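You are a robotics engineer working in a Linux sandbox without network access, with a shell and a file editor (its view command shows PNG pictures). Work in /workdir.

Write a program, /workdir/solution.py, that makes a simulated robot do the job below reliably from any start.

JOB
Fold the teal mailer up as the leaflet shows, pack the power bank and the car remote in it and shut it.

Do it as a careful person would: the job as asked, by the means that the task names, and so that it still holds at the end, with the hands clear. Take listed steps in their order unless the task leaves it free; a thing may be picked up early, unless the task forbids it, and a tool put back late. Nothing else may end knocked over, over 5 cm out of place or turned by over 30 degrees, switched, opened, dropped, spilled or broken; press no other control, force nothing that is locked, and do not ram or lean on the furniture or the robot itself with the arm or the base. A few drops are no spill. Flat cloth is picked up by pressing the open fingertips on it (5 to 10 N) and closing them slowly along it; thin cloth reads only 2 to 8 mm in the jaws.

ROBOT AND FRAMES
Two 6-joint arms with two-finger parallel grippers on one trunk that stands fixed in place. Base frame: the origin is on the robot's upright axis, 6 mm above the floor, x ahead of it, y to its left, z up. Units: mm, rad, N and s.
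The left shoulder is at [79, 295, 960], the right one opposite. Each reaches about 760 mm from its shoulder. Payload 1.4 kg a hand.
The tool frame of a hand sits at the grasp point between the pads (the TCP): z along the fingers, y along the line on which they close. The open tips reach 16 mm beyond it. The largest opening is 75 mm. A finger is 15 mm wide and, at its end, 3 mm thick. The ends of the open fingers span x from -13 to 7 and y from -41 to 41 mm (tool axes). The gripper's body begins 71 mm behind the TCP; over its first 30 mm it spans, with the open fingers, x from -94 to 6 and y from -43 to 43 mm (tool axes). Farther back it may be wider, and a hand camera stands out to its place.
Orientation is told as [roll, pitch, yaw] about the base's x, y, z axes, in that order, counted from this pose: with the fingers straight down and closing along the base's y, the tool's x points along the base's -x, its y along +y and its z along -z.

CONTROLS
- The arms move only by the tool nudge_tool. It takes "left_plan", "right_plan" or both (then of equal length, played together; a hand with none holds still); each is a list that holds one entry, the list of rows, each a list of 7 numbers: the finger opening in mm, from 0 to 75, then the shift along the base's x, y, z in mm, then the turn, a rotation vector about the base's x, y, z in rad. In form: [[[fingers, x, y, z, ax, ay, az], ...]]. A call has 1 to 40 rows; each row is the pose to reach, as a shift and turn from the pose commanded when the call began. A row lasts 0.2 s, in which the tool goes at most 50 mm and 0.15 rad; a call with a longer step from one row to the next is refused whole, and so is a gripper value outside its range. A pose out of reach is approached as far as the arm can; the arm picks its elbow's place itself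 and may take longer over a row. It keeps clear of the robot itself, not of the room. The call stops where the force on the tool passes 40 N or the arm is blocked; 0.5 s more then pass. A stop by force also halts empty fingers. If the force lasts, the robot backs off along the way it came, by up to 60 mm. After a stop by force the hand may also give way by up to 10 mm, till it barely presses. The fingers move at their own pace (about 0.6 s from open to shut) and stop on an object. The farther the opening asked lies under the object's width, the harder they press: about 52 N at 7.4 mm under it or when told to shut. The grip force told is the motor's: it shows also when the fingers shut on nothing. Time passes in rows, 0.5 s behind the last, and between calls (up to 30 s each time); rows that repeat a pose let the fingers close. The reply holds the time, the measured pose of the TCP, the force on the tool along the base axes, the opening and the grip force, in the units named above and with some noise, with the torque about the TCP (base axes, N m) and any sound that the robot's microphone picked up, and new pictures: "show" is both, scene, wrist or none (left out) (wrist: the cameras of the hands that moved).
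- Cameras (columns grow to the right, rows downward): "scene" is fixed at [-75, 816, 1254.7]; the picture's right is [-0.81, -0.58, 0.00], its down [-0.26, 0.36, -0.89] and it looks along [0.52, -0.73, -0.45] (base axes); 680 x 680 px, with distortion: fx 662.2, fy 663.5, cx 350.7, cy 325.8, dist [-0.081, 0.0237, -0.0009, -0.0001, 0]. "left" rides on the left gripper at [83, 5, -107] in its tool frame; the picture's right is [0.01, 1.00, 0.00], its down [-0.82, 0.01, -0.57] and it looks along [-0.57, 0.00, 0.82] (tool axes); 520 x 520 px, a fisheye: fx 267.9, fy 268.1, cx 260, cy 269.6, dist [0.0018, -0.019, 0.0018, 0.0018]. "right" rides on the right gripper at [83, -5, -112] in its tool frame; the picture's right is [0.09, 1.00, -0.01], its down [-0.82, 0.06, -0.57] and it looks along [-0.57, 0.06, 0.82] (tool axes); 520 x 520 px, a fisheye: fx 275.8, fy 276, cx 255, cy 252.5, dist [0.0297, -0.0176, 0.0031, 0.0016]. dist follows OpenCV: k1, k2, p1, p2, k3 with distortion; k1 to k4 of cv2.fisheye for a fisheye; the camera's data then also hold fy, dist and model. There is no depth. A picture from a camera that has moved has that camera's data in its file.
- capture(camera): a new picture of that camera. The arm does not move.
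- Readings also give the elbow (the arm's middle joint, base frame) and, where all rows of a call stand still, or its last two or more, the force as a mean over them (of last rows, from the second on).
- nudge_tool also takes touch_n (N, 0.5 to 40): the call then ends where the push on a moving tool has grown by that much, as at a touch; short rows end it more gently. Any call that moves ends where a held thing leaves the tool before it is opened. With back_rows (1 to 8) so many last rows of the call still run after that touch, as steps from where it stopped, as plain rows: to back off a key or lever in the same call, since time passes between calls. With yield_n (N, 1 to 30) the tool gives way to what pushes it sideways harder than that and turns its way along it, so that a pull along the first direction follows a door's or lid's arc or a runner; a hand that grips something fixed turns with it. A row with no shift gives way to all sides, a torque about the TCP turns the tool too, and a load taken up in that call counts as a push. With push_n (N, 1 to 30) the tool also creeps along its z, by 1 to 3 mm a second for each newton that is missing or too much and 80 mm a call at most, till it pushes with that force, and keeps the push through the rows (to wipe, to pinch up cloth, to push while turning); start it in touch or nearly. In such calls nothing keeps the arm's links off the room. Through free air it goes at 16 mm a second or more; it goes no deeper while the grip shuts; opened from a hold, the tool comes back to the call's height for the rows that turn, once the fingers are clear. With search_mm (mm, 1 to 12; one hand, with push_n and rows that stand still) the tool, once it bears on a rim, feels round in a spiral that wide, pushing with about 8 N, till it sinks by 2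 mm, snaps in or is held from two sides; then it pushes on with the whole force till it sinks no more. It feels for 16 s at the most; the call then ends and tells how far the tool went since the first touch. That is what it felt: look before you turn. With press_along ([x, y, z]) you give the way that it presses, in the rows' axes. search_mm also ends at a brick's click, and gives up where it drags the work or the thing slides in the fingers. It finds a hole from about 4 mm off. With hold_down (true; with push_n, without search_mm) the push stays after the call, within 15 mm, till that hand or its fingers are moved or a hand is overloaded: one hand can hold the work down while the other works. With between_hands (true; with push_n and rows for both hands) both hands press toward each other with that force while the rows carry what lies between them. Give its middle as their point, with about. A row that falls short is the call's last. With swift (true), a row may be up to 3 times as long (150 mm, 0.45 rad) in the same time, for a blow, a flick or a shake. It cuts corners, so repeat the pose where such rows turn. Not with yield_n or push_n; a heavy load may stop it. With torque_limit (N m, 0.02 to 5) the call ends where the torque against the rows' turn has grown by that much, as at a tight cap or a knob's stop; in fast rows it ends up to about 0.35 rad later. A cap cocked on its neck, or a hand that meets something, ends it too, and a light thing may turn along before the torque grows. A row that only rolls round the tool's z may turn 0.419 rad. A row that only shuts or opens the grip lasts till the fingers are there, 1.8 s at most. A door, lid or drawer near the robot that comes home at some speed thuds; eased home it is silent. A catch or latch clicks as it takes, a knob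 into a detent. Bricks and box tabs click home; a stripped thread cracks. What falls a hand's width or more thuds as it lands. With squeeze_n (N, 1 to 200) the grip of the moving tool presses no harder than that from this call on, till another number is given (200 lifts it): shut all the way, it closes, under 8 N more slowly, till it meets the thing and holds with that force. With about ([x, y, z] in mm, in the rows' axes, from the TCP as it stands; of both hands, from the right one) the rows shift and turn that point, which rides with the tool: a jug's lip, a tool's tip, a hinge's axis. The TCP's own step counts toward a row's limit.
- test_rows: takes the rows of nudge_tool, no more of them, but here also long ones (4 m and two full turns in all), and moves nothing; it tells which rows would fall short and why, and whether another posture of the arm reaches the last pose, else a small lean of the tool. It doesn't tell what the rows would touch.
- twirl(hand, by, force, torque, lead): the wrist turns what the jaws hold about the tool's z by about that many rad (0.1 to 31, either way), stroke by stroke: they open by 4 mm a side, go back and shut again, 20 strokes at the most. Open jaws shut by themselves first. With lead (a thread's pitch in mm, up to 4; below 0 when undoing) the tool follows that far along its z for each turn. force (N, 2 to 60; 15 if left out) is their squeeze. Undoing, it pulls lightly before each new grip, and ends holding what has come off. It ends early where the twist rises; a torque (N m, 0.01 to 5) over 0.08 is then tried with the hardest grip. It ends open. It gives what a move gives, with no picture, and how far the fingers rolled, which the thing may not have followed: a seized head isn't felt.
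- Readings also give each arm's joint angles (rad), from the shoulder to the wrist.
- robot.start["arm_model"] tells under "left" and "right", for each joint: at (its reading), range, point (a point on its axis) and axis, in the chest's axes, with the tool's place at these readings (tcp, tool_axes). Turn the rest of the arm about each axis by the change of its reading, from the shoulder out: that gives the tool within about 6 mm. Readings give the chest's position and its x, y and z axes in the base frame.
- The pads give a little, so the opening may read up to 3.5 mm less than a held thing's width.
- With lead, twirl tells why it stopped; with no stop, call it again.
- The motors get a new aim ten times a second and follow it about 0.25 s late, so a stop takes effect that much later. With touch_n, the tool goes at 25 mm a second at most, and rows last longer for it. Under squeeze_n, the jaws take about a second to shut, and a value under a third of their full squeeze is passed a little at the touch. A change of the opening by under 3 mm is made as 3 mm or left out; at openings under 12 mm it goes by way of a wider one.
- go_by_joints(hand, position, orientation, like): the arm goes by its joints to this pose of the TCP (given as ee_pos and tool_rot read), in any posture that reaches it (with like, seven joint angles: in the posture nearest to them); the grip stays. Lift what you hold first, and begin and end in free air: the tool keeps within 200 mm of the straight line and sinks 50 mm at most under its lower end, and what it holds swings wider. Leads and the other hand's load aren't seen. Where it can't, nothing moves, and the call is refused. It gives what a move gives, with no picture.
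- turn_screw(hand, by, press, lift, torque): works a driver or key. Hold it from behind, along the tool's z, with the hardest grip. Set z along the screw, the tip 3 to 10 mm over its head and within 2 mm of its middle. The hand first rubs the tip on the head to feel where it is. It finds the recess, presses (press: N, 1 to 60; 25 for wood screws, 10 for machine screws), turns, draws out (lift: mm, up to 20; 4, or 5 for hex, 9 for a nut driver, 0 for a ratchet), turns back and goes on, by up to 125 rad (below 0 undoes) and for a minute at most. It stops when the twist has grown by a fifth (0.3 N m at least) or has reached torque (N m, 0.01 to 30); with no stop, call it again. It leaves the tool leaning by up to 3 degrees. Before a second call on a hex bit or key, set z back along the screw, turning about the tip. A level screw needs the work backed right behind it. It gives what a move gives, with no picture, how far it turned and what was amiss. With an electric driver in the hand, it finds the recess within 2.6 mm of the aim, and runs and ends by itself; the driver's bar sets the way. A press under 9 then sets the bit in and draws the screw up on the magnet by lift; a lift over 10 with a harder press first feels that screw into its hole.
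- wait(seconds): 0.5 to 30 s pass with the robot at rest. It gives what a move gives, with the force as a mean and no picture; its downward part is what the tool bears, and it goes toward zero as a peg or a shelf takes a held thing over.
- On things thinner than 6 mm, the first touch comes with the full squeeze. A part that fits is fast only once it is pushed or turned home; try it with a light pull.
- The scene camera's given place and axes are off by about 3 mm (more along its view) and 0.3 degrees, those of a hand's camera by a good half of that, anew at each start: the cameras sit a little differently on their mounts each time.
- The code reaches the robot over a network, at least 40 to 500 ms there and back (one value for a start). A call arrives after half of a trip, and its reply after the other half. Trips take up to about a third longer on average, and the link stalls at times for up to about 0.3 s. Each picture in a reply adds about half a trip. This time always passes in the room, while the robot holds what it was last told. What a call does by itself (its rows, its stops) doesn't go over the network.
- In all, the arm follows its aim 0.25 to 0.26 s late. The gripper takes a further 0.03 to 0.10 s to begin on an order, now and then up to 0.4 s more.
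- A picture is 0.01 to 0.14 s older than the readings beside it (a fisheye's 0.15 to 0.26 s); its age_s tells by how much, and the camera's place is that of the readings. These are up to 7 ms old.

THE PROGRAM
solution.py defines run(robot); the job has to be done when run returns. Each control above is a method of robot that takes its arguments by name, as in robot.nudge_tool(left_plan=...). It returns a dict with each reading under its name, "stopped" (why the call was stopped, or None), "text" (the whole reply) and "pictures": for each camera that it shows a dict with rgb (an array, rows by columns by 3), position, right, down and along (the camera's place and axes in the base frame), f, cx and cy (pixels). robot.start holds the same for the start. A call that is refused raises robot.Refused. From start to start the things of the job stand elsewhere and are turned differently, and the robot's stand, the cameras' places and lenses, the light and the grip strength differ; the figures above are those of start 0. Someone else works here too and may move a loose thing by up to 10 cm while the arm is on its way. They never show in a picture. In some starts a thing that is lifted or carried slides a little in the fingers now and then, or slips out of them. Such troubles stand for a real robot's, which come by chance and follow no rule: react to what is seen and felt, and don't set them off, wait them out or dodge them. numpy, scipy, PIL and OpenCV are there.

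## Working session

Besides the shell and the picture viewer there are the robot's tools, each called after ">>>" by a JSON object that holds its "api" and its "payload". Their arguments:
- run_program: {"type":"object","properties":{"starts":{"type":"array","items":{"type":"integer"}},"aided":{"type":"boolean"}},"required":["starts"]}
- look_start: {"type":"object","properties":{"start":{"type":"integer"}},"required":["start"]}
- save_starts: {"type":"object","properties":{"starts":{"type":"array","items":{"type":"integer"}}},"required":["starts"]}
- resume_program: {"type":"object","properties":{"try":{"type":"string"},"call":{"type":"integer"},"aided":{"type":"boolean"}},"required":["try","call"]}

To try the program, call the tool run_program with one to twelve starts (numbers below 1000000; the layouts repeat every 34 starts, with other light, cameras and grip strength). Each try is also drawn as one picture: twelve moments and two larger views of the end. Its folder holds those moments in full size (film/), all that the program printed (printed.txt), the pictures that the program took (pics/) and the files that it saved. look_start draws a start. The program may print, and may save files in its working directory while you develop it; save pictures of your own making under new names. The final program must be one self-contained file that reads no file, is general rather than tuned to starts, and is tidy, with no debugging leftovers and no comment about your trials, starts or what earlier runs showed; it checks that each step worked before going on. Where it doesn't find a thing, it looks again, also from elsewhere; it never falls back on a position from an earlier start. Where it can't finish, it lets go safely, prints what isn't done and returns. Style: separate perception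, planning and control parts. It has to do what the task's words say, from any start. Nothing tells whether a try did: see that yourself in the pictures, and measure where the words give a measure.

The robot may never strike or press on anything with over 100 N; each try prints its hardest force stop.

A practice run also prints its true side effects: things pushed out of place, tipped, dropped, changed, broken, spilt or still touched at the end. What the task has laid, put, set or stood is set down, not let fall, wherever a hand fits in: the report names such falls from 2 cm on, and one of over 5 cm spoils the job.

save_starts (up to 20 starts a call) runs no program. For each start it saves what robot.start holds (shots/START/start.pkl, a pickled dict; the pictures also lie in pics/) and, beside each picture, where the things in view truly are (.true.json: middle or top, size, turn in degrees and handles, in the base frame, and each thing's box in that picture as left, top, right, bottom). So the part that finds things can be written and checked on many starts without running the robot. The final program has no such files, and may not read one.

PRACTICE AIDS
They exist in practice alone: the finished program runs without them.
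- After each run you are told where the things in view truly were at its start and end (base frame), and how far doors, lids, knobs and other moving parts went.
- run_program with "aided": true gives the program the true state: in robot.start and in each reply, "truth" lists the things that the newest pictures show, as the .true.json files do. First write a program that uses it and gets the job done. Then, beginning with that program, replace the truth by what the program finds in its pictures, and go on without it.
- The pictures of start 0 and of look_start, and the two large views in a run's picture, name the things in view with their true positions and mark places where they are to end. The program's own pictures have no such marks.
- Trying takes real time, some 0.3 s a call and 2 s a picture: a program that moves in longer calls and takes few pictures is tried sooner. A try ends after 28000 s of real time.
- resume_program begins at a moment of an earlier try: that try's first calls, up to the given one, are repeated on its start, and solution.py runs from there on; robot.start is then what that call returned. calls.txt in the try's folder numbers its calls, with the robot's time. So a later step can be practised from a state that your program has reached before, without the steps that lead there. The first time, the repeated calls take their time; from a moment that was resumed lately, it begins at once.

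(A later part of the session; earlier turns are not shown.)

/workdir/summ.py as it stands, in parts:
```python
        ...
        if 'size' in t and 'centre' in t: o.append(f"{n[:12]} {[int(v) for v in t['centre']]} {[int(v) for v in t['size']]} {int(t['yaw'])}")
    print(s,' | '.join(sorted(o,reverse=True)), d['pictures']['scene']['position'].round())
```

View /tmp/a.png

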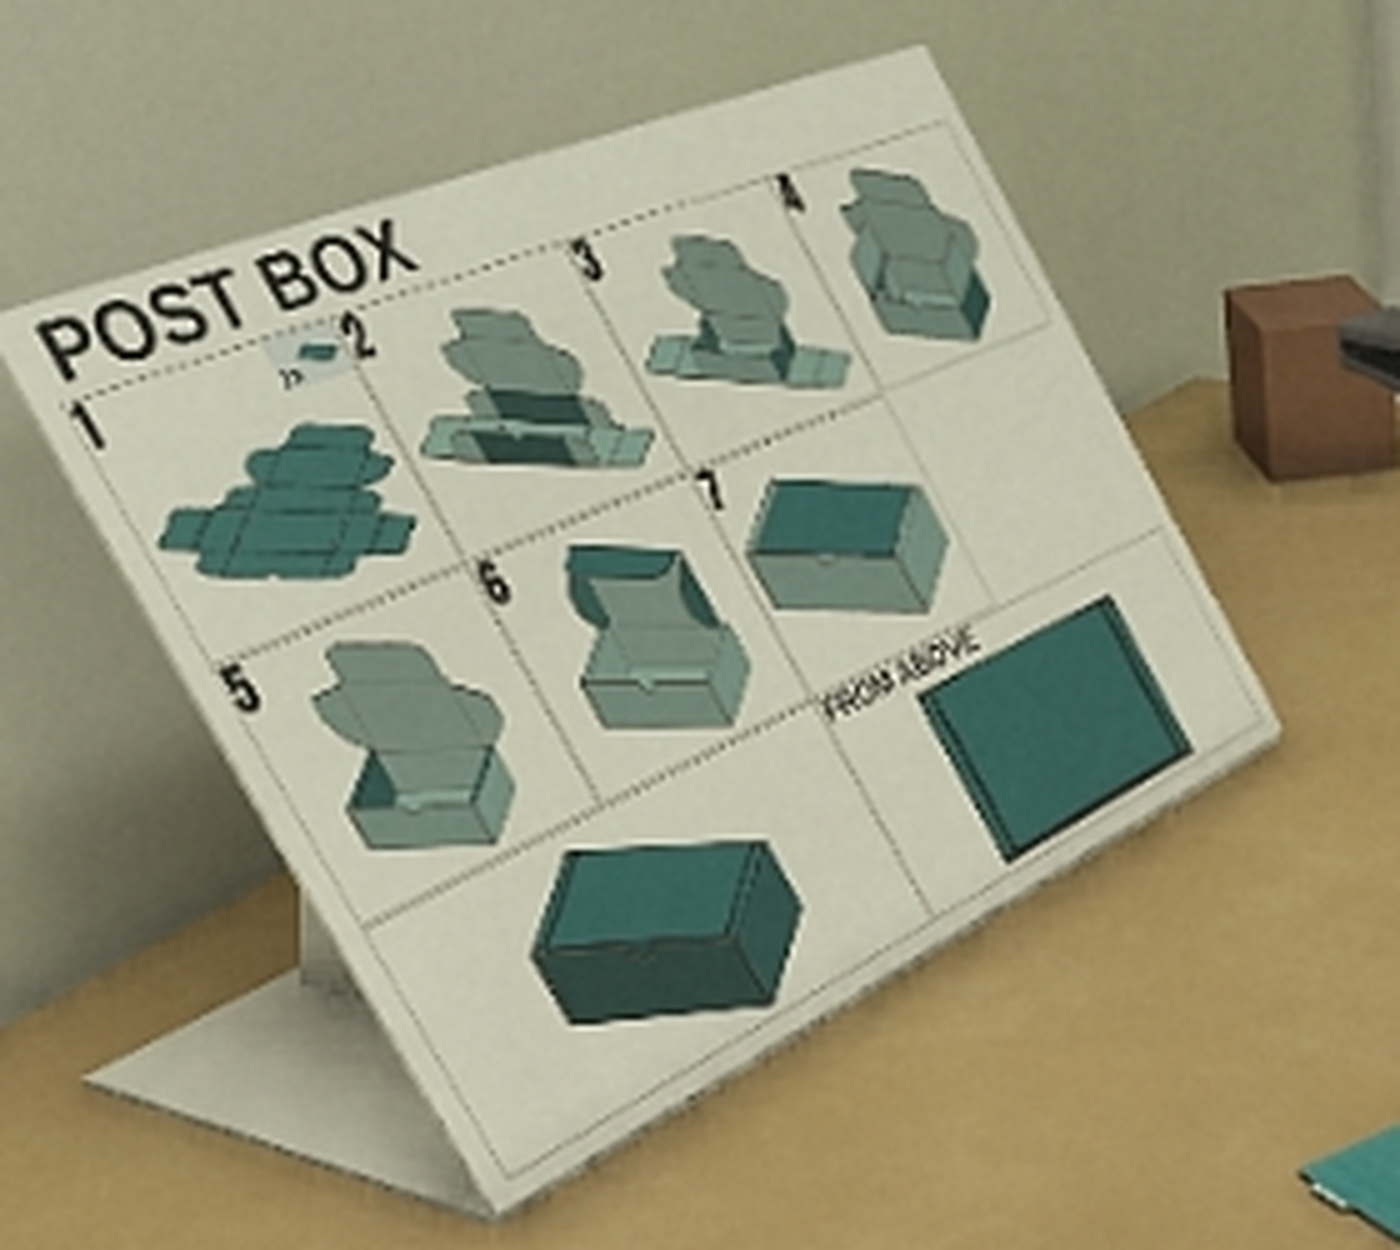

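View /tmp/b.png

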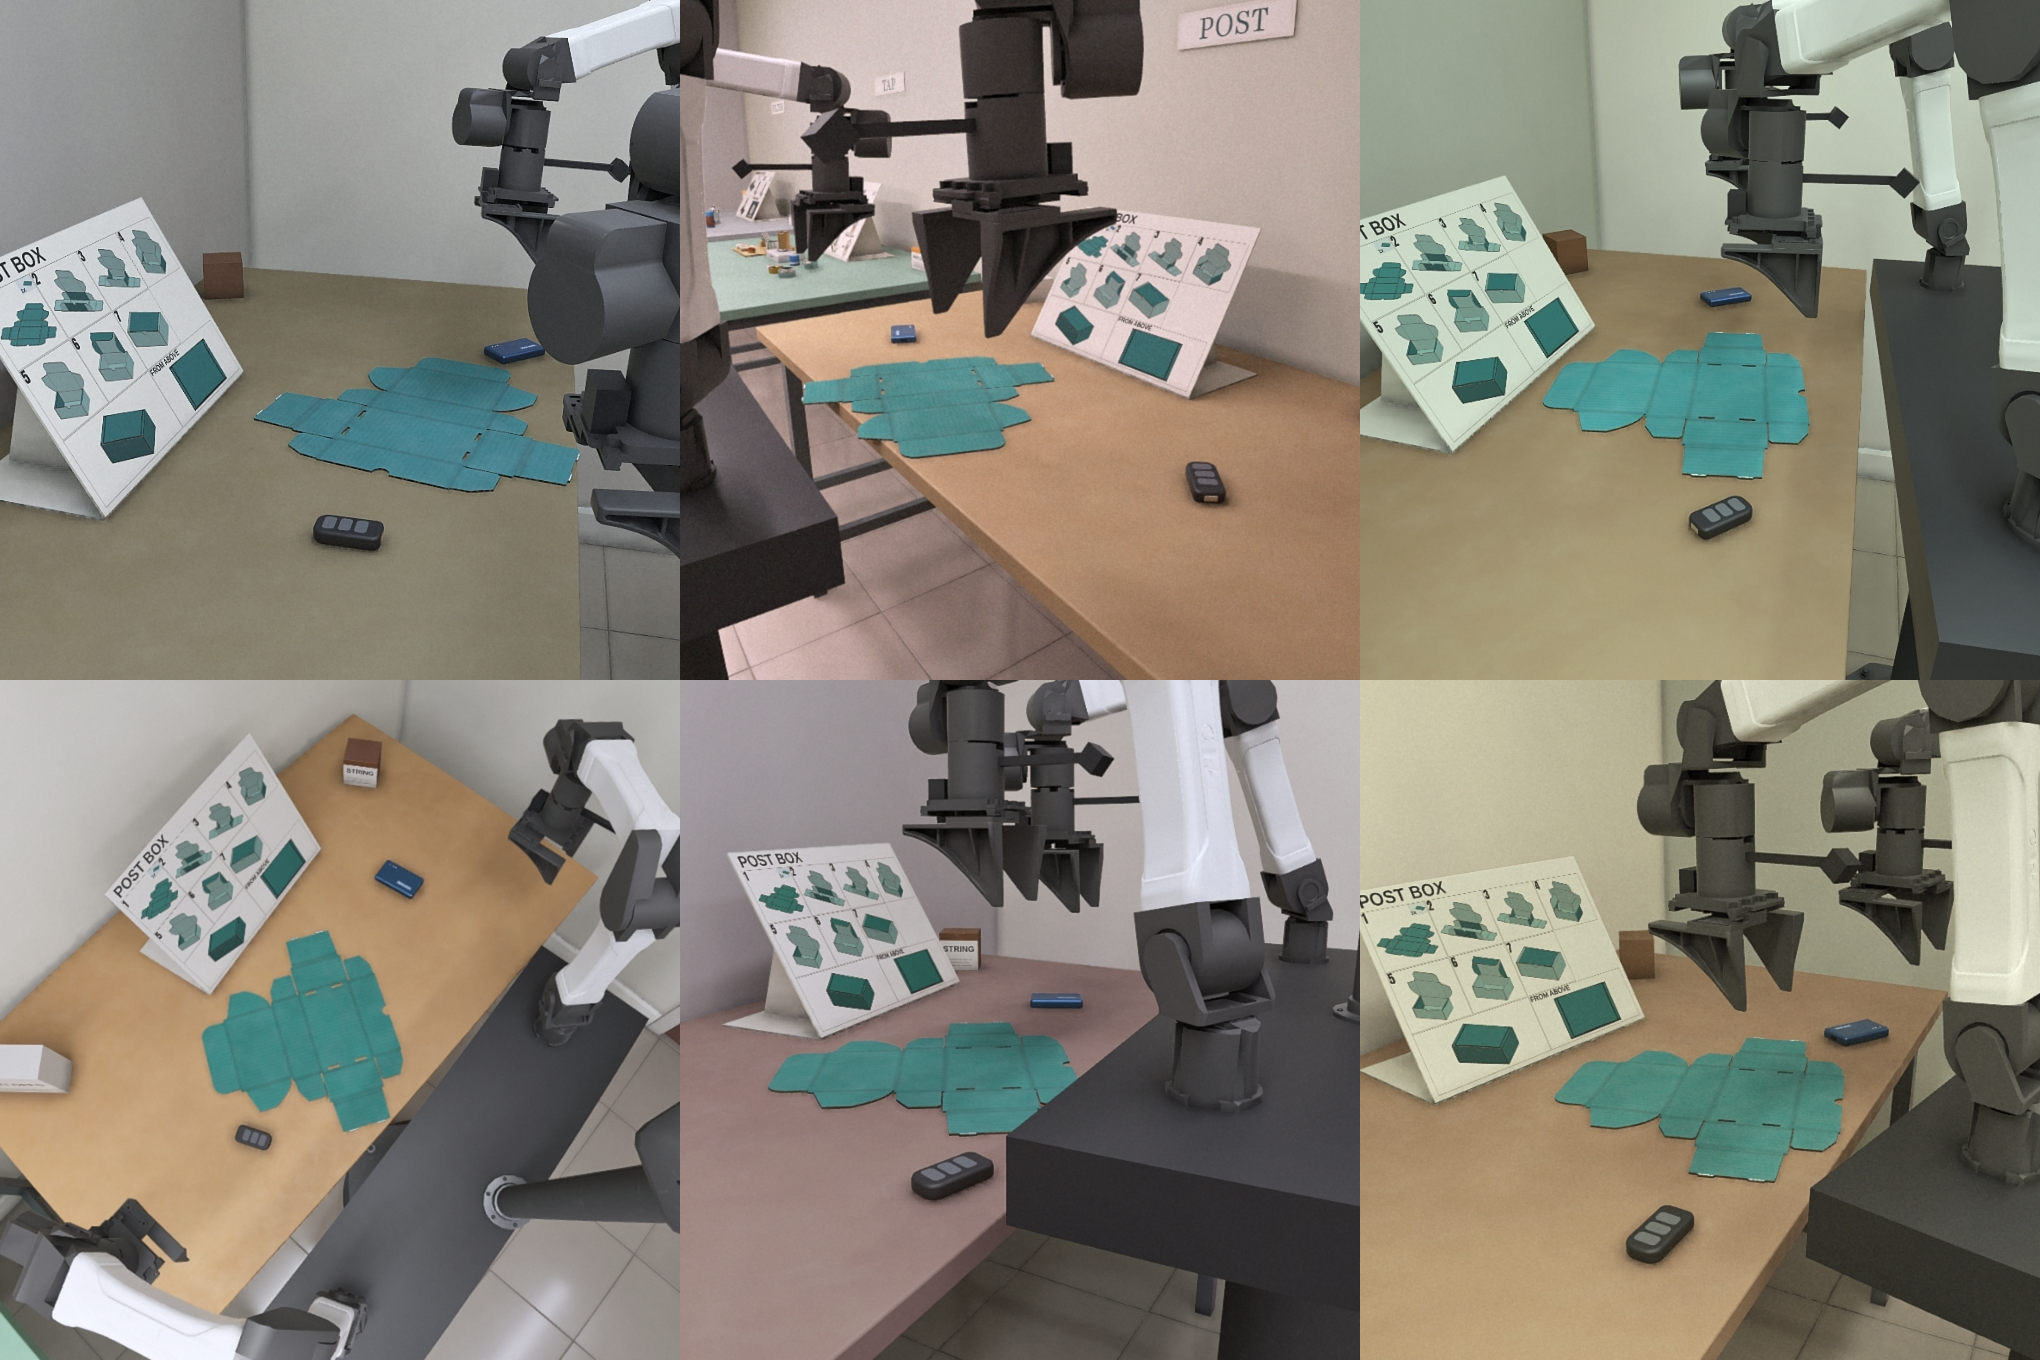

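```bash
cd /workdir; cat > geo.py <<'E'
import json,glob,pickle,numpy as np
from collections import defaultdict
D=defaultdict(list)
names=set()
for s in range(34):
    T={}
    for c in ('scene','left','right'):
        for t in json.load(open(f'shots/{s}/pics/000_{c}.true.json'))['things']: T[t['name']]=t
    names|=set(T)
    m=T['teal mailer']; c=np.array(m['centre']); a=np.radians(m['yaw'])
    R=np.array([[np.cos(a),np.sin(a),0],[-np.sin(a),np.cos(a),0],[0,0,1]])
    for n,t in T.items():
        if n.startswith('teal mailer ') :
            for k in ('centre','pivot','top'):
                if k in t: D[n,k].append(R@(np.array(t[k])-c))
            if 'handles' in t: D[n,'h'].append(R@(np.array(t['handles'][0])-c))
            if 'axis' in t: D[n,'axis'].append(R@(np.array(t['axis'])))
            if 'now' in t: D[n,'now'].append([t['now']]+t['shut_open'])
for k in sorted(D):
    v=np.array(D[k]); print(k[0][12:],k[1],len(v),v.mean(0).round(1),v.std(0).round(1))
print(names)
E
python3 geo.py; python3 -c "import mujoco" ; pip list 2>/dev/null | head -50; which gcc g++ cc
```

```text
back wall axis 30 [1. 0. 0.] [0. 0. 0.]
back wall centre 30 [-0.  81.7  0. ] [0.5 0.4 0. ]
back wall now 30 [ 0. 90.  0.] [0. 0. 0.]
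back wall pivot 30 [-0.1 52.5  0. ] [0.5 0.3 0. ]
front wall axis 23 [-1. -0.  0.] [0. 0. 0.]
front wall centre 23 [  0.1 -81.1   0. ] [0.6 0.4 0. ]
front wall now 23 [ 0. 90.  0.] [0. 0. 0.]
front wall pivot 23 [  0.2 -52.4   0. ] [0.5 0.5 0. ]
inside top 34 [-0.1  4.1  1.5] [0.4 0.3 0.5]
left back ear axis 28 [-0.  1.  0.] [0. 0. 0.]
left back ear centre 28 [-108.   80.    0.] [0.5 0.7 0. ]
left back ear h 28 [-125.5   76.2    0. ] [0.5 0.7 0. ]
left back ear now 28 [ 0. 90.  0.] [0. 0. 0.]
left back ear pivot 28 [-85.   82.2   0. ] [0.5 0.6 0. ]
left front ear axis 22 [-0.  1.  0.] [0. 0. 0.]
left front ear centre 22 [-107.8  -80.3    0. ] [0.7 0.7 0. ]
left front ear h 22 [-125.2  -76.6    0. ] [0.6 0.8 0. ]
left front ear now 22 [ 0. 90.  0.] [0. 0. 0.]
left front ear pivot 22 [-84.7 -82.5   0. ] [0.6 0.5 0. ]
left inner wall axis 22 [-0.  1.  0.] [0. 0. 0.]
left inner wall centre 22 [-1.817e+02 -1.000e-01  0.000e+00] [0.4 1.  0. ]
left inner wall h 22 [-2.024e+02 -2.000e-01  0.000e+00] [0.4 1.2 0. ]
left inner wall now 22 [ 0. 90.  0.] [0. 0. 0.]
left inner wall pivot 22 [-153.2   -0.2    0. ] [0.3 1.  0. ]
left lid wing axis 17 [-0.  1.  0.] [0. 0. 0.]
left lid wing centre 17 [-98.5 161.8   0. ] [0.8 0.5 0. ]
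left lid wing h 17 [-118.3  172.3    0. ] [0.8 0.6 0. ]
left lid wing now 17 [ 0. 90.  0.] [0. 0. 0.]
left lid wing pivot 17 [-77.2 159.7   0. ] [0.8 0.5 0. ]
left outer wall axis 28 [-0.  1.  0.] [0. 0. 0.]
left outer wall centre 28 [-117.5   -0.2    0. ] [0.5 0.8 0. ]
left outer wall now 28 [ 0. 90.  0.] [0. 0. 0.]
left outer wall pivot 28 [-88.3  -0.1   0. ] [0.3 0.6 0. ]
left wall top axis 26 [-0.  1.  0.] [0. 0. 0.]
left wall top centre 26 [-1.498e+02 -1.000e-01  0.000e+00] [0.4 0.9 0. ]
left wall top now 26 [ 0. 90.  0.] [0. 0. 0.]
left wall top pivot 26 [-146.3   -0.     0. ] [0.4 0.9 0. ]
lid axis 18 [1. 0. 0.] [0. 0. 0.]
lid centre 18 [ -0.4 161.6   0. ] [0.9 0.4 0. ]
lid now 18 [ 0. 90.  0.] [0. 0. 0.]
lid pivot 18 [  0.  110.5   0. ] [0.6 0.4 0. ]
right back ear axis 28 [ 0. -1.  0.] [0. 0. 0.]
right back ear centre 28 [107.8  80.2   0. ] [0.5 0.6 0. ]
right back ear h 28 [125.3  76.5   0. ] [0.4 0.6 0. ]
right back ear now 28 [ 0. 90.  0.] [0. 0. 0.]
right back ear pivot 28 [84.8 82.4  0. ] [0.5 0.6 0. ]
right front ear axis 26 [ 0. -1.  0.] [0. 0. 0.]
right front ear centre 26 [108.  -79.9   0. ] [0.6 0.6 0. ]
right front ear h 26 [125.5 -75.9   0. ] [0.6 0.7 0. ]
right front ear now 26 [ 0. 90.  0.] [0. 0. 0.]
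right front ear pivot 26 [ 85.  -81.9   0. ] [0.6 0.6 0. ]
right inner wall axis 25 [ 0. -1.  0.] [0. 0. 0.]
right inner wall centre 25 [181.6   0.3   0. ] [0.4 1.  0. ]
right inner wall h 25 [202.4   0.3   0. ] [0.3 1.  0. ]
right inner wall now 25 [ 0. 90.  0.] [0. 0. 0.]
right inner wall pivot 25 [153.2   0.2   0. ] [0.4 0.8 0. ]
right lid wing axis 18 [ 0. -1.  0.] [0. 0. 0.]
right lid wing centre 18 [ 98.1 161.9   0. ] [0.8 0.6 0. ]
right lid wing h 18 [118.1 172.5   0. ] [0.8 0.5 0. ]
right lid wing now 18 [ 0. 90.  0.] [0. 0. 0.]
right lid wing pivot 18 [ 77. 160.   0.] [0.9 0.5 0. ]
right outer wall axis 27 [ 0. -1.  0.] [0. 0. 0.]
right outer wall centre 27 [117.6   0.2   0. ] [0.4 0.7 0. ]
right outer wall now 27 [ 0. 90.  0.] [0. 0. 0.]
right outer wall pivot 27 [88.4  0.2  0. ] [0.4 0.6 0. ]
right wall top axis 25 [ 0. -1.  0.] [0. 0. 0.]
right wall top centre 25 [150.    0.3   0. ] [0.3 0.8 0. ]
right wall top now 25 [ 0. 90.  0.] [0. 0. 0.]
right wall top pivot 25 [146.3   0.2   0. ] [0.3 0.8 0. ]
tuck flap axis 13 [1. 0. 0.] [0. 0. 0.]
tuck flap centre 13 [ -0.3 237.6   0. ] [1.2 0.3 0. ]
tuck flap h 13 [ -0.3 255.3   0. ] [1.2 0.4 0. ]
tuck flap now 13 [ 0. 90.  0.] [0. 0. 0.]
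tuck flap pivot 13 [ -0.3 212.3   0. ] [1.1 0.4 0. ]
{'teal mailer left front ear', 'teal mailer left inner wall', 'teal mailer left outer wall', 'car remote', 'power bank', 'teal mailer back wall', 'teal mailer right front ear', 'teal mailer right outer wall', 'teal mailer right wall top', 'teal mailer right inner wall', 'teal mailer lid', 'teal mailer tuck flap', 'teal mailer left wall top', 'teal mailer front wall', 'teal mailer left back ear', 'teal mailer right back ear', 'teal mailer', 'teal mailer right lid wing', 'teal mailer inside', 'teal mailer left lid wing'}which: no gcc in (/usr/local/sbin:/usr/local/bin:/usr/sbin:/usr/bin:/sbin:/bin)
which: no g++ in (/usr/local/sbin:/usr/local/bin:/usr/sbin:/usr/bin:/sbin:/bin)
which: no cc in (/usr/local/sbin:/usr/local/bin:/usr/sbin:/usr/bin:/sbin:/bin)
```

```bash
cd /workdir; mkdir -p dev; cat > dev/cam.py <<'E'
import numpy as np, cv2, json, pickle
def project(pic,P):
    P=np.asarray(P,float); d=P-np.asarray(pic['position'])
    x=d@np.asarray(pic['right']); y=d@np.asarray(pic['down']); z=d@np.asarray(pic['along'])
    k=pic['dist']
    if pic['model']=='fisheye':
        r=np.hypot(x,y); t=np.arctan2(r,z); t2=t*t
        s=t*(1+t2*(k[0]+t2*(k[1]+t2*(k[2]+t2*k[3]))))/np.maximum(r,1e-9)
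        u=x*s; v=y*s
    else:
        z=np.maximum(z,1e-6);a=x/z;b=y/z;r2=a*a+b*b
        g=1+r2*(k[0]+r2*(k[1]+r2*k[4]))
        u=a*g+2*k[2]*a*b+k[3]*(r2+2*a*a); v=b*g+k[2]*(r2+2*b*b)+2*k[3]*a*b
    return np.stack([u*pic['f']+pic['cx'],v*pic['fy']+pic['cy']],-1)
def load(s):
    T={}
    for c in ('scene','left','right'):
        for t in json.load(open(f'/workdir/shots/{s}/pics/000_{c}.true.json'))['things']: T[t['name']]=t
    return pickle.load(open(f'/workdir/shots/{s}/start.pkl','rb')),T
def rect(pic,c,yaw,z,xr=(-240,240),yr=(-140,290),res=0.4):
    X,Y=np.meshgrid(np.arange(xr[0],xr[1],res),np.arange(yr[1],yr[0],-res))
    ca,sa=np.cos(yaw),np.sin(yaw)
    P=np.stack([c[0]+ca*X-sa*Y,c[1]+sa*X+ca*Y,np.full_like(X,z)],-1)
    uv=project(pic,P).astype(np.float32)
    return cv2.remap(pic['rgb'],uv[...,0],uv[...,1],cv2.INTER_CUBIC)
E
cat > /tmp/t.py <<'E'
import sys; sys.path.insert(0,'dev')
from cam import *
d,T=load(3); m=T['teal mailer']
im=rect(d['pictures']['scene'],m['centre'],np.radians(m['yaw']),m['foot_top_z'][1]).copy()
for x in range(-240,241,20):
    cv2.line(im,(int((x+240)/.4),0),(int((x+240)/.4),10),(0,0,0)); cv2.putText(im,str(x),(int((x+240)/.4)-12,22),0,.35,(0,0,0))
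for y in range(-140,291,20):
    cv2.line(im,(0,int((290-y)/.4)),(10,int((290-y)/.4)),(0,0,0)); cv2.putText(im,str(y),(12,int((290-y)/.4)+4),0,.35,(0,0,0))
cv2.imwrite('/tmp/a.png',im[...,::-1])
E
python3 /tmp/t.py
```

```text
(no output)
```

View /tmp/a.png

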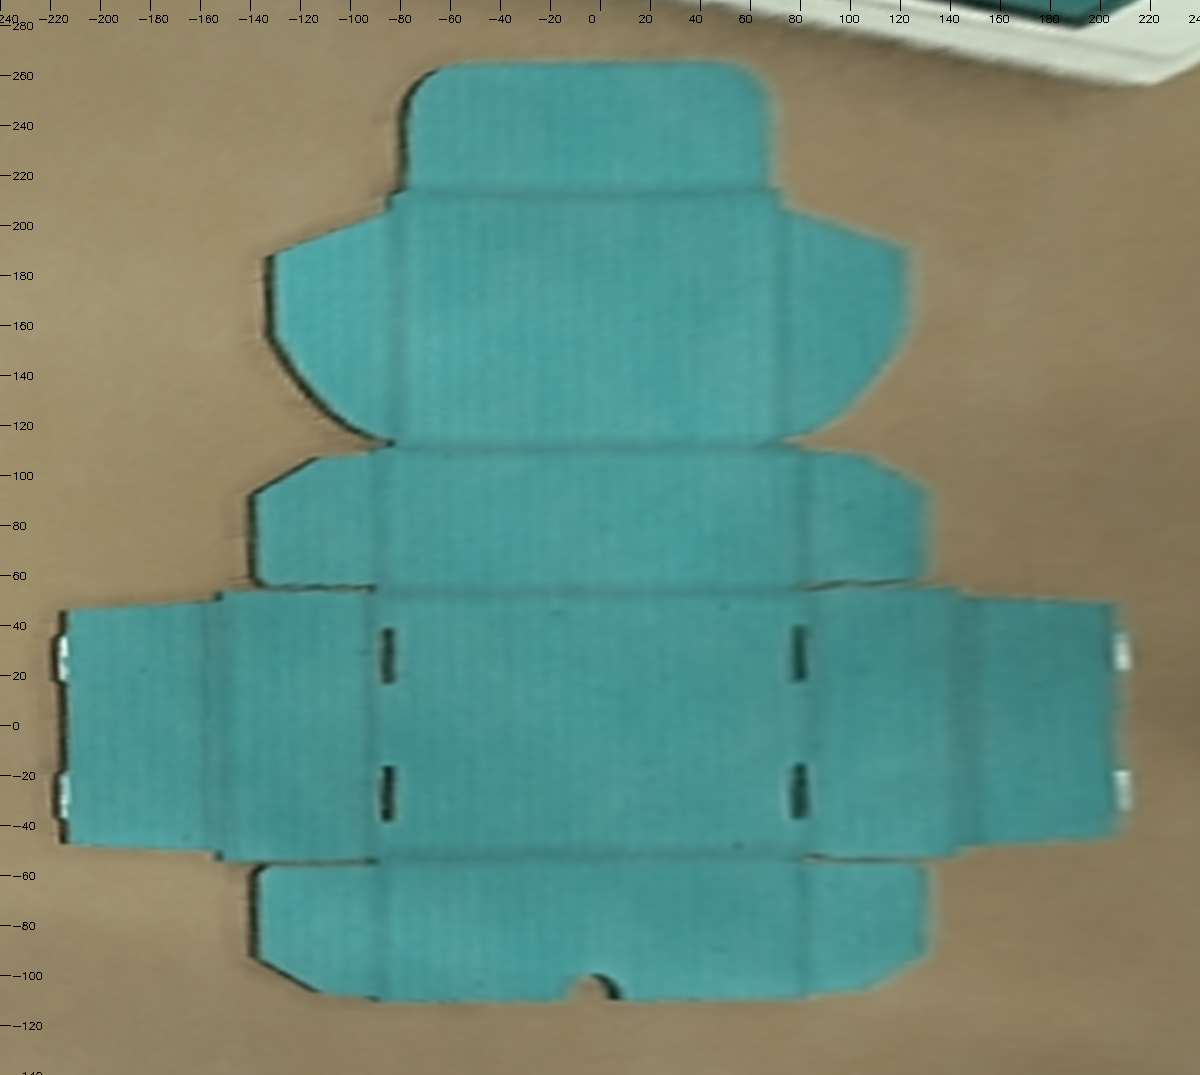

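```bash
cd /workdir; cat > solution.py <<'E'
import numpy as np, time, os, sys, pickle
from scipy.spatial.transform import Rotation as Rot
def run(robot):
    print(os.getcwd(), os.listdir('.'), os.path.exists('/workdir/dev/cam.py'))
    print([k for k in robot.start])
    t=time.time()
    r=robot.nudge_tool(left_plan=[[[75,10*i,-10*i,-10*i,0,0,0] for i in range(1,9)]],right_plan=[[[0,10*i,20*i,-5*i,0,0,0] for i in range(1,9)]],show='both')
    print(time.time()-t); print(r['text']); print([k for k in r])
    t=time.time()
    r=robot.nudge_tool(left_plan=[[[75,0,0,0,0,0,0.04*i] for i in range(1,41)]])
    print(time.time()-t); print(r['text']); print([k for k in r]); print(r.get('truth'))
    t=time.time()
    r=robot.capture(camera='scene')
    print(time.time()-t); print(r['text'][:500]); print([k for k in r])
    r=robot.test_rows(left_plan=[[[75,500,0,0,0,0,0]]]); print(r)
    r=robot.wait(seconds=1); print(r['text'])
E
```

```text
(no output)
```

>>> {"api": "run_program", "payload": {"starts": [3], "aided": true}}

```text
start 3: the program ran to its end; ended at 12 s after 5 calls; force stops 0; side effects: none; picture: runs/003_start3/film.png
truly, at the start (base frame, mm): teal mailer middle [375.0, -70.0, 751.0], turned -84.0 degrees; power bank middle [441.0, -447.0, 757.0], turned -145.0 degrees; teal mailer inside top [379.0, -69.0, 752.0], turned -84.0 degrees; car remote middle [339.0, 217.0, 757.0], turned -136.0 degrees; teal mailer left front ear middle [284.0, 29.0, 751.0], turned to -0.0 degrees (shut 90.0, open 0.0); teal mailer left wall top middle [358.0, 79.0, 751.0], turned to 0.0 degrees (shut 90.0, open 0.0); teal mailer left inner wall middle [355.0, 111.0, 751.0], turned to 0.0 degrees (shut 90.0, open 0.0); teal mailer left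 outer wall middle [362.0, 47.0, 751.0], turned to -0.0 degrees (shut 90.0, open 0.0); teal mailer right front ear middle [307.0, -186.0, 751.0], turned to -0.0 degrees (shut 90.0, open 0.0); teal mailer right wall top middle [392.0, -219.0, 751.0], turned to 0.0 degrees (shut 90.0, open 0.0); teal mailer right outer wall middle [388.0, -187.0, 751.0], turned to -0.0 degrees (shut 90.0, open 0.0); teal mailer right inner wall middle [395.0, -250.0, 751.0], turned to 0.0 degrees (shut 90.0, open 0.0); teal mailer front wall middle [294.0, -79.0, 751.0], turned to 0.0 degrees (shut 90.0, open 0.0); teal mailer left back ear middle [443.0, 46.0, 751.0], turned to 0.0 degrees (shut 90.0, open 0.0); teal mailer right back ear middle [467.0, -168.0, 751.0], turned to 0.0 degrees (shut 90.0, open 0.0); teal mailer back wall middle [456.0, -61.0, 751.0], turned to -0.0 degrees (shut 90.0, open 0.0)
truly, at the end (base frame, mm): teal mailer middle [375.0, -70.0, 751.0], turned -84.0 degrees; power bank middle [441.0, -447.0, 757.0], turned -145.0 degrees; teal mailer inside top [379.0, -69.0, 752.0], turned -84.0 degrees; car remote middle [339.0, 217.0, 757.0], turned -136.0 degrees; teal mailer left front ear middle [284.0, 29.0, 751.0], turned to -0.0 degrees (shut 90.0, open 0.0); teal mailer left outer wall middle [362.0, 47.0, 751.0], turned to -0.0 degrees (shut 90.0, open 0.0); teal mailer left wall top middle [358.0, 79.0, 751.0], turned to 0.0 degrees (shut 90.0, open 0.0); teal mailer left inner wall middle [355.0, 111.0, 751.0], turned to 0.0 degrees (shut 90.0, open 0.0); teal mailer front wall middle [294.0, -79.0, 751.0], turned to 0.0 degrees (shut 90.0, open 0.0); teal mailer left back ear middle [443.0, 46.0, 751.0], turned to 0.0 degrees (shut 90.0, open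 0.0); teal mailer back wall middle [456.0, -61.0, 751.0], turned to -0.0 degrees (shut 90.0, open 0.0); teal mailer right outer wall middle [388.0, -187.0, 751.0], turned to -0.0 degrees (shut 90.0, open 0.0); teal mailer right back ear middle [467.0, -168.0, 751.0], turned to 0.0 degrees (shut 90.0, open 0.0); teal mailer right wall top middle [392.0, -219.0, 751.0], turned to 0.0 degrees (shut 90.0, open 0.0); teal mailer right front ear middle [307.0, -186.0, 751.0], turned to -0.0 degrees (shut 90.0, open 0.0); teal mailer left lid wing middle [525.0, 46.0, 751.0], turned to 0.0 degrees (shut 90.0, open 0.0)
truly, parts that move: teal mailer left front ear turns from 90 (shut) to 0 (open) degrees: -0 at the start, -0 to -0 on the way, -0 at the end; teal mailer left wall top turns from 90 (shut) to 0 (open) degrees: 0 at the start, 0 to 0 on the way, 0 at the end; teal mailer left inner wall turns from 90 (shut) to 0 (open) degrees: 0 at the start, 0 to 0 on the way, 0 at the end; teal mailer left outer wall turns from 90 (shut) to 0 (open) degrees: -0 at the start, -0 to -0 on the way, -0 at the end; teal mailer right front ear turns from 90 (shut) to 0 (open) degrees: -0 at the start, -0 to -0 on the way, -0 at the end; teal mailer right wall top turns from 90 (shut) to 0 (open) degrees: 0 at the start, 0 to 0 on the way, 0 at the end; teal mailer right outer wall turns from 90 (shut) to 0 (open) degrees: -0 at the start, -0 to -0 on the way, -0 at the end; teal mailer right inner wall turns from 90 (shut) to 0 (open) degrees: 0 at the start, 0 to 0 on the way, 0 at the end
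, 0.0], 'pivot': [358.0, 82.0, 751.0], 'now': 0.0, 'shut_open': [90.0, 0.0]}, {'name': 'teal mailer front wall', 'centre': [294.0, -79.0, 751.0], 'moves': 'turns', 'axis': [-0.11, 0.99, 0.0], 'pivot': [323.0, -76.0, 751.0], 'now': 0.0, 'shut_open': [90.0, 0.0]}, {'name': 'teal mailer left back ear', 'centre': [443.0, 46.0, 751.0], 'handles': [[437.0, 63.0, 751.0]], 'moves': 'turns', 'axis': [0.99, 0.11, 0.0], 'pivot': [447.0, 24.0, 751.0], 'now': 0.0, 'shut_open': [90.0, 0.0]}, {'name': 'teal mailer back wall', 'centre': [456.0, -61.0, 751.0], 'moves': 'turns', 'axis': [0.11, -0.99, 0.0], 'pivot': [427.0, -64.0, 751.0], 'now': -0.0, 'shut_open': [90.0, 0.0]}, {'name': 'teal mailer right outer wall', 'centre': [388.0, -187.0, 751.0], 'moves': 'turns', 'axis': [-0.99, -0.11, 0.0], 'pivot': [385.0, -158.0, 751.0], 'now': -0.0, 'shut_open': [90.0, 0.0]}, {'name': 'teal mailer right back ear', 'centre': [467.0, -168.0, 751.0], 'handles': [[465.0, -186.0, 751.0]], 'moves': 'turns', 'axis': [-0.99, -0.11, 0.0], 'pivot': [466.0, -145.0, 751.0], 'now': 0.0, 'shut_open': [90.0, 0.0]}, {'name': 'teal mailer right wall top', 'centre': [392.0, -219.0, 751.0], 'moves': 'turns', 'axis': [-0.99, -0.11, 0.0], 'pivot': [391.0, -215.0, 751.0], 'now': 0.0, 'shut_open': [90.0, 0.0]}, {'name': 'teal mailer right front ear', 'centre': [307.0, -186.0, 751.0], 'handles': [[313.0, -203.0, 751.0]], 'moves': 'turns', 'axis': [-0.99, -0.11, 0.0], 'pivot': [303.0, -163.0, 751.0], 'now': -0.0, 'shut_open': [90.0, 0.0]}, {'name': 'teal mailer left lid wing', 'centre': [525.0, 46.0, 751.0], 'handles': [[533.0, 67.0, 751.0]], 'moves': 'turns', 'axis': [0.99, 0.11, 0.0], 'pivot': [525.0, 24.0, 751.0], 'now': 0.0, 'shut_open': [90.0, 0.0]}], 'pictures': {}}
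time: 11.7
left_ee_pos: [317.3, 15.3, 911.5]
left_tool_rot: [-0.002, 0.0, 1.317]
left_force: [1.9, -1.3, 0.3]
left_mean force: [1.36, -1.3, 0.27]
left_torque: [-0.03, -0.01, -0.01]
left_opening: 75.0
left_grip_force: 0.0
left_joint angles: [0.735, 0.367, 0.0, 1.662, 1.112, 1.571, 2.051]
left_elbow: [144.9, 222.9, 1206.2]
right_ee_pos: [388.1, -101.1, 967.3]
right_tool_rot: [0.012, -0.005, 0.007]
right_force: [-1.4, -1.1, -0.5]
right_mean force: [-2.05, -0.98, -0.89]
right_torque: [-0.01, 0.02, 0.01]
right_opening: 0.0
right_grip_force: 38.6
right_joint angles: [0.489, 0.6, 0.0, 1.091, 1.44, 1.562, 0.482]
right_elbow: [209.1, -221.0, 1178.0]
chest position: [0.2, -0.2, 960.0]
chest axes: [[1.0, 0.0, 0.0], [0.0, 1.0, 0.0], [0.0, 0.0, 1.0]]
```

```bash
cd /workdir; ls -R runs | head -50; cut -c1-700 runs/003_start3/printed.txt | head -90; cat runs/003_start3/calls.txt | cut -c1-300
```

```text
runs:
003_start3

runs/003_start3:
calls.txt
film
film.png
pics
printed.txt
solution.py

runs/003_start3/film:
00_0s.png
01_0s.png
02_2s.png
03_2s.png
04_2s.png
05_10s.png
06_10s.png
07_10s.png
08_10s.png
09_10s.png
10_12s.png
11_12s.png

runs/003_start3/pics:
000_left.json
000_left.png
000_right.json
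000_right.png
000_scene.json
000_scene.png
001_left.json
001_left.png
001_right.json
001_right.png
001_scene.json
001_scene.png
004_scene.json
004_scene.png
/workdir/runs/003_start3 ['.link', 'solution.py', 'printed.txt', 'pics'] True
['stopped', 'text', 'time', 'left_ee_pos', 'left_tool_rot', 'left_force', 'left_torque', 'left_opening', 'left_grip_force', 'left_joint angles', 'left_elbow', 'right_ee_pos', 'right_tool_rot', 'right_force', 'right_torque', 'right_opening', 'right_grip_force', 'right_joint angles', 'right_elbow', 'chest position', 'chest axes', 'truth', 'pictures', 'arm_model']
2.8341262340545654
time: 1.8
left_ee_pos: [315.3, 15.0, 912.6]
left_tool_rot: [-0.005, 0.002, -0.004]
left_force: [-1.8, 0.9, 0.3]
left_torque: [0.0, 0.0, -0.03]
left_opening: 75.0
left_grip_force: 0.1
left_joint angles: [0.759, 0.569, 0.0, 1.36, 1.211, 1.566, 0.756]
left_elbow: [178.3, 187.8, 1182.0]
left hand out of reach, approached as far as the arm can: row 6 (row 6: the arm would meet the other arm; short by 17.0 mm and 0.0 rad)
right_ee_pos: [387.6, -101.5, 968.0]
right_tool_rot: [0.012, -0.005, 0.007]
right_force: [-3.2, -1.4, -1.0]
right_torque: [0.04, 0.02, 0.04]
right_opening: 0.0
right_grip_force: 38.6
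right_joint angles: [0.487, 0.597, 0.0, 1.093, 1.44, 1.562, 0.482]
right_elbow: [209.1, -221.0, 1178.0]
right hand out of reach, approached as far as the arm can: row 6 (row 6: the arm would meet the other arm; short by 12.0 mm and 0.0 rad)
left joints allow a turn about the tool's z of: [0.0, -1.222]
right joints allow a turn about the tool's z of: [1.047, 0.0]
chest position: [0.2, -0.2, 960.0]
chest axes: [[1.0, 0.0, 0.0], [0.0, 1.0, 0.0], [0.0, 0.0, 1.0]]
['stopped', 'text', 'time', 'left_ee_pos', 'left_tool_rot', 'left_force', 'left_torque', 'left_opening', 'left_grip_force', 'left_joint angles', 'left_elbow', 'left hand out of reach, approached as far as the arm can', 'right_ee_pos', 'right_tool_rot', 'right_force', 'right_torque', 'right_opening', 'right_grip_force', 'right_joint angles', 'right_elbow', 'right hand out of reach, approached as far as the arm can', "left joints allow a turn about the tool's z of", "right joints allow a turn about the tool's z of", 'chest position', 'chest axes', 'truth', 'pictures']
3.8239691257476807
time: 9.7
left_ee_pos: [317.3, 15.3, 911.5]
left_tool_rot: [-0.002, 0.0, 1.317]
left_force: [1.7, -1.5, 0.6]
left_torque: [0.02, 0.02, 0.01]
left_opening: 75.0
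left_grip_force: 0.1
left_joint angles: [0.735, 0.367, 0.0, 1.662, 1.112, 1.571, 2.051]
left_elbow: [144.9, 222.9, 1206.2]
left hand out of reach, approached as far as the arm can: row 35 (row 35: joint 6 at its end (1 is at the shoulder); short by 3.0 mm and 0.07 rad)
right_ee_pos: [388.1, -101.1, 967.3]
right_tool_rot: [0.012, -0.005, 0.007]
right_force: [-2.5, -1.1, -0.3]
right_torque: [-0.02, 0.02, 0.02]
right_opening: 0.0
right_grip_force: 38.6
right_joint angles: [0.489, 0.6, 0.0, 1.091, 1.44, 1.562, 0.482]
right_elbow: [209.1, -221.0, 1178.0]
left joints allow a turn about the tool's z of: [1.222, 0.0]
chest position: [0.2, -0.2, 960.0]
chest axes: [[1.0, 0.0, 0.0], [0.0, 1.0, 0.0], [0.0, 0.0, 1.0]]
['stopped', 'text', 'time', 'left_ee_pos', 'left_tool_rot', 'left_force', 'left_torque', 'left_opening', 'left_grip_force', 'left_joint angles', 'left_elbow', 'left hand out of reach, approached as far as the arm can', 'right_ee_pos', 'right_tool_rot', 'right_force', 'right_torque', 'right_opening', 'right_grip_force', 'right_joint angles', 'right_elbow', "left joints allow a turn about the tool's z of", 'chest position', 'chest axes', 'truth', 'pictures']
[{'name': 'teal mailer', 'centre': [375.0, -70.0, 751.0], 'size': [176.0, 105.0, 3.0], 'yaw': -84.0, 'tilt': 0, 'foot_top_z': [749.0, 752.0]}, {'name': 'power bank', 'centre': [441.0, -447.0, 757.0], 'size': [93.0, 54.0, 16.0], 'yaw': -145.0, 'tilt': 0, 'foot_top_z': [749.0, 765.0]}, {'name': 'teal mailer inside', 'top': [379.0, -69.0, 752.0], 'size': [132.0, 78.0], 'yaw': -84.0}, {'name': 'car remote', 'centre': [339.0, 217.0, 757.0], 'size': [68.0, 34.0, 15.0], 'yaw': -136.0, 'tilt': 0, 'foot_top_z': [749.0, 764.0]}, {'name': 'teal mailer left front ear', 'centre': [284.0, 29.0, 751.0], 'handles': [[285.0, 46.0, 751.0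]], 'moves': 'turns', 'axis': [0.99, 0.11, 0.0], 'pivot': [284.0, 5.0, 75
1.1091101169586182
taken
['stopped', 'text', 'taken', 'truth', 'pictures']
{'stopped': None, 'text': 'left hand would fall short: row 1 (row 1: joint 4 at its end (1 is at the shoulder); short by 338.0 mm and 0.0 rad; no clear posture reaches the last pose from here)', 'left hand would fall short': 'row 1 (row 1: joint 4 at its end (1 is at the shoulder); short by 338.0 mm and 0.0 rad; no clear posture reaches the last pose from here)', 'truth': [{'name': 'teal mailer', 'centre': [375.0, -70.0, 751.0], 'size': [176.0, 105.0, 3.0], 'yaw': -84.0, 'tilt': 0, 'foot_top_z': [749.0, 752.0]}, {'name': 'power bank', 'centre': [441.0, -447.0, 757.0], 'size': [93.0, 54.0, 16.0], 'yaw': -145.0, 'tilt': 0, 'foot_top_z': [749.0, 765.0]}, {'name': 'teal mailer inside', 'top': [3
time: 11.7
left_ee_pos: [317.3, 15.3, 911.5]
left_tool_rot: [-0.002, 0.0, 1.317]
left_force: [1.9, -1.3, 0.3]
left_mean force: [1.36, -1.3, 0.27]
left_torque: [-0.03, -0.01, -0.01]
left_opening: 75.0
left_grip_force: 0.0
left_joint angles: [0.735, 0.367, 0.0, 1.662, 1.112, 1.571, 2.051]
left_elbow: [144.9, 222.9, 1206.2]
right_ee_pos: [388.1, -101.1, 967.3]
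right_tool_rot: [0.012, -0.005, 0.007]
right_force: [-1.4, -1.1, -0.5]
right_mean force: [-2.05, -0.98, -0.89]
right_torque: [-0.01, 0.02, 0.01]
right_opening: 0.0
right_grip_force: 38.6
right_joint angles: [0.489, 0.6, 0.0, 1.091, 1.44, 1.562, 0.482]
right_elbow: [209.1, -221.0, 1178.0]
chest position: [0.2, -0.2, 960.0]
chest axes: [[1.0, 0.0, 0.0], [0.0, 1.0, 0.0], [0.0, 0.0, 1.0]]
1 1.8 s nudge_tool
2 9.7 s nudge_tool
3 9.9 s capture
4 10.1 s test_rows
5 11.7 s wait
```

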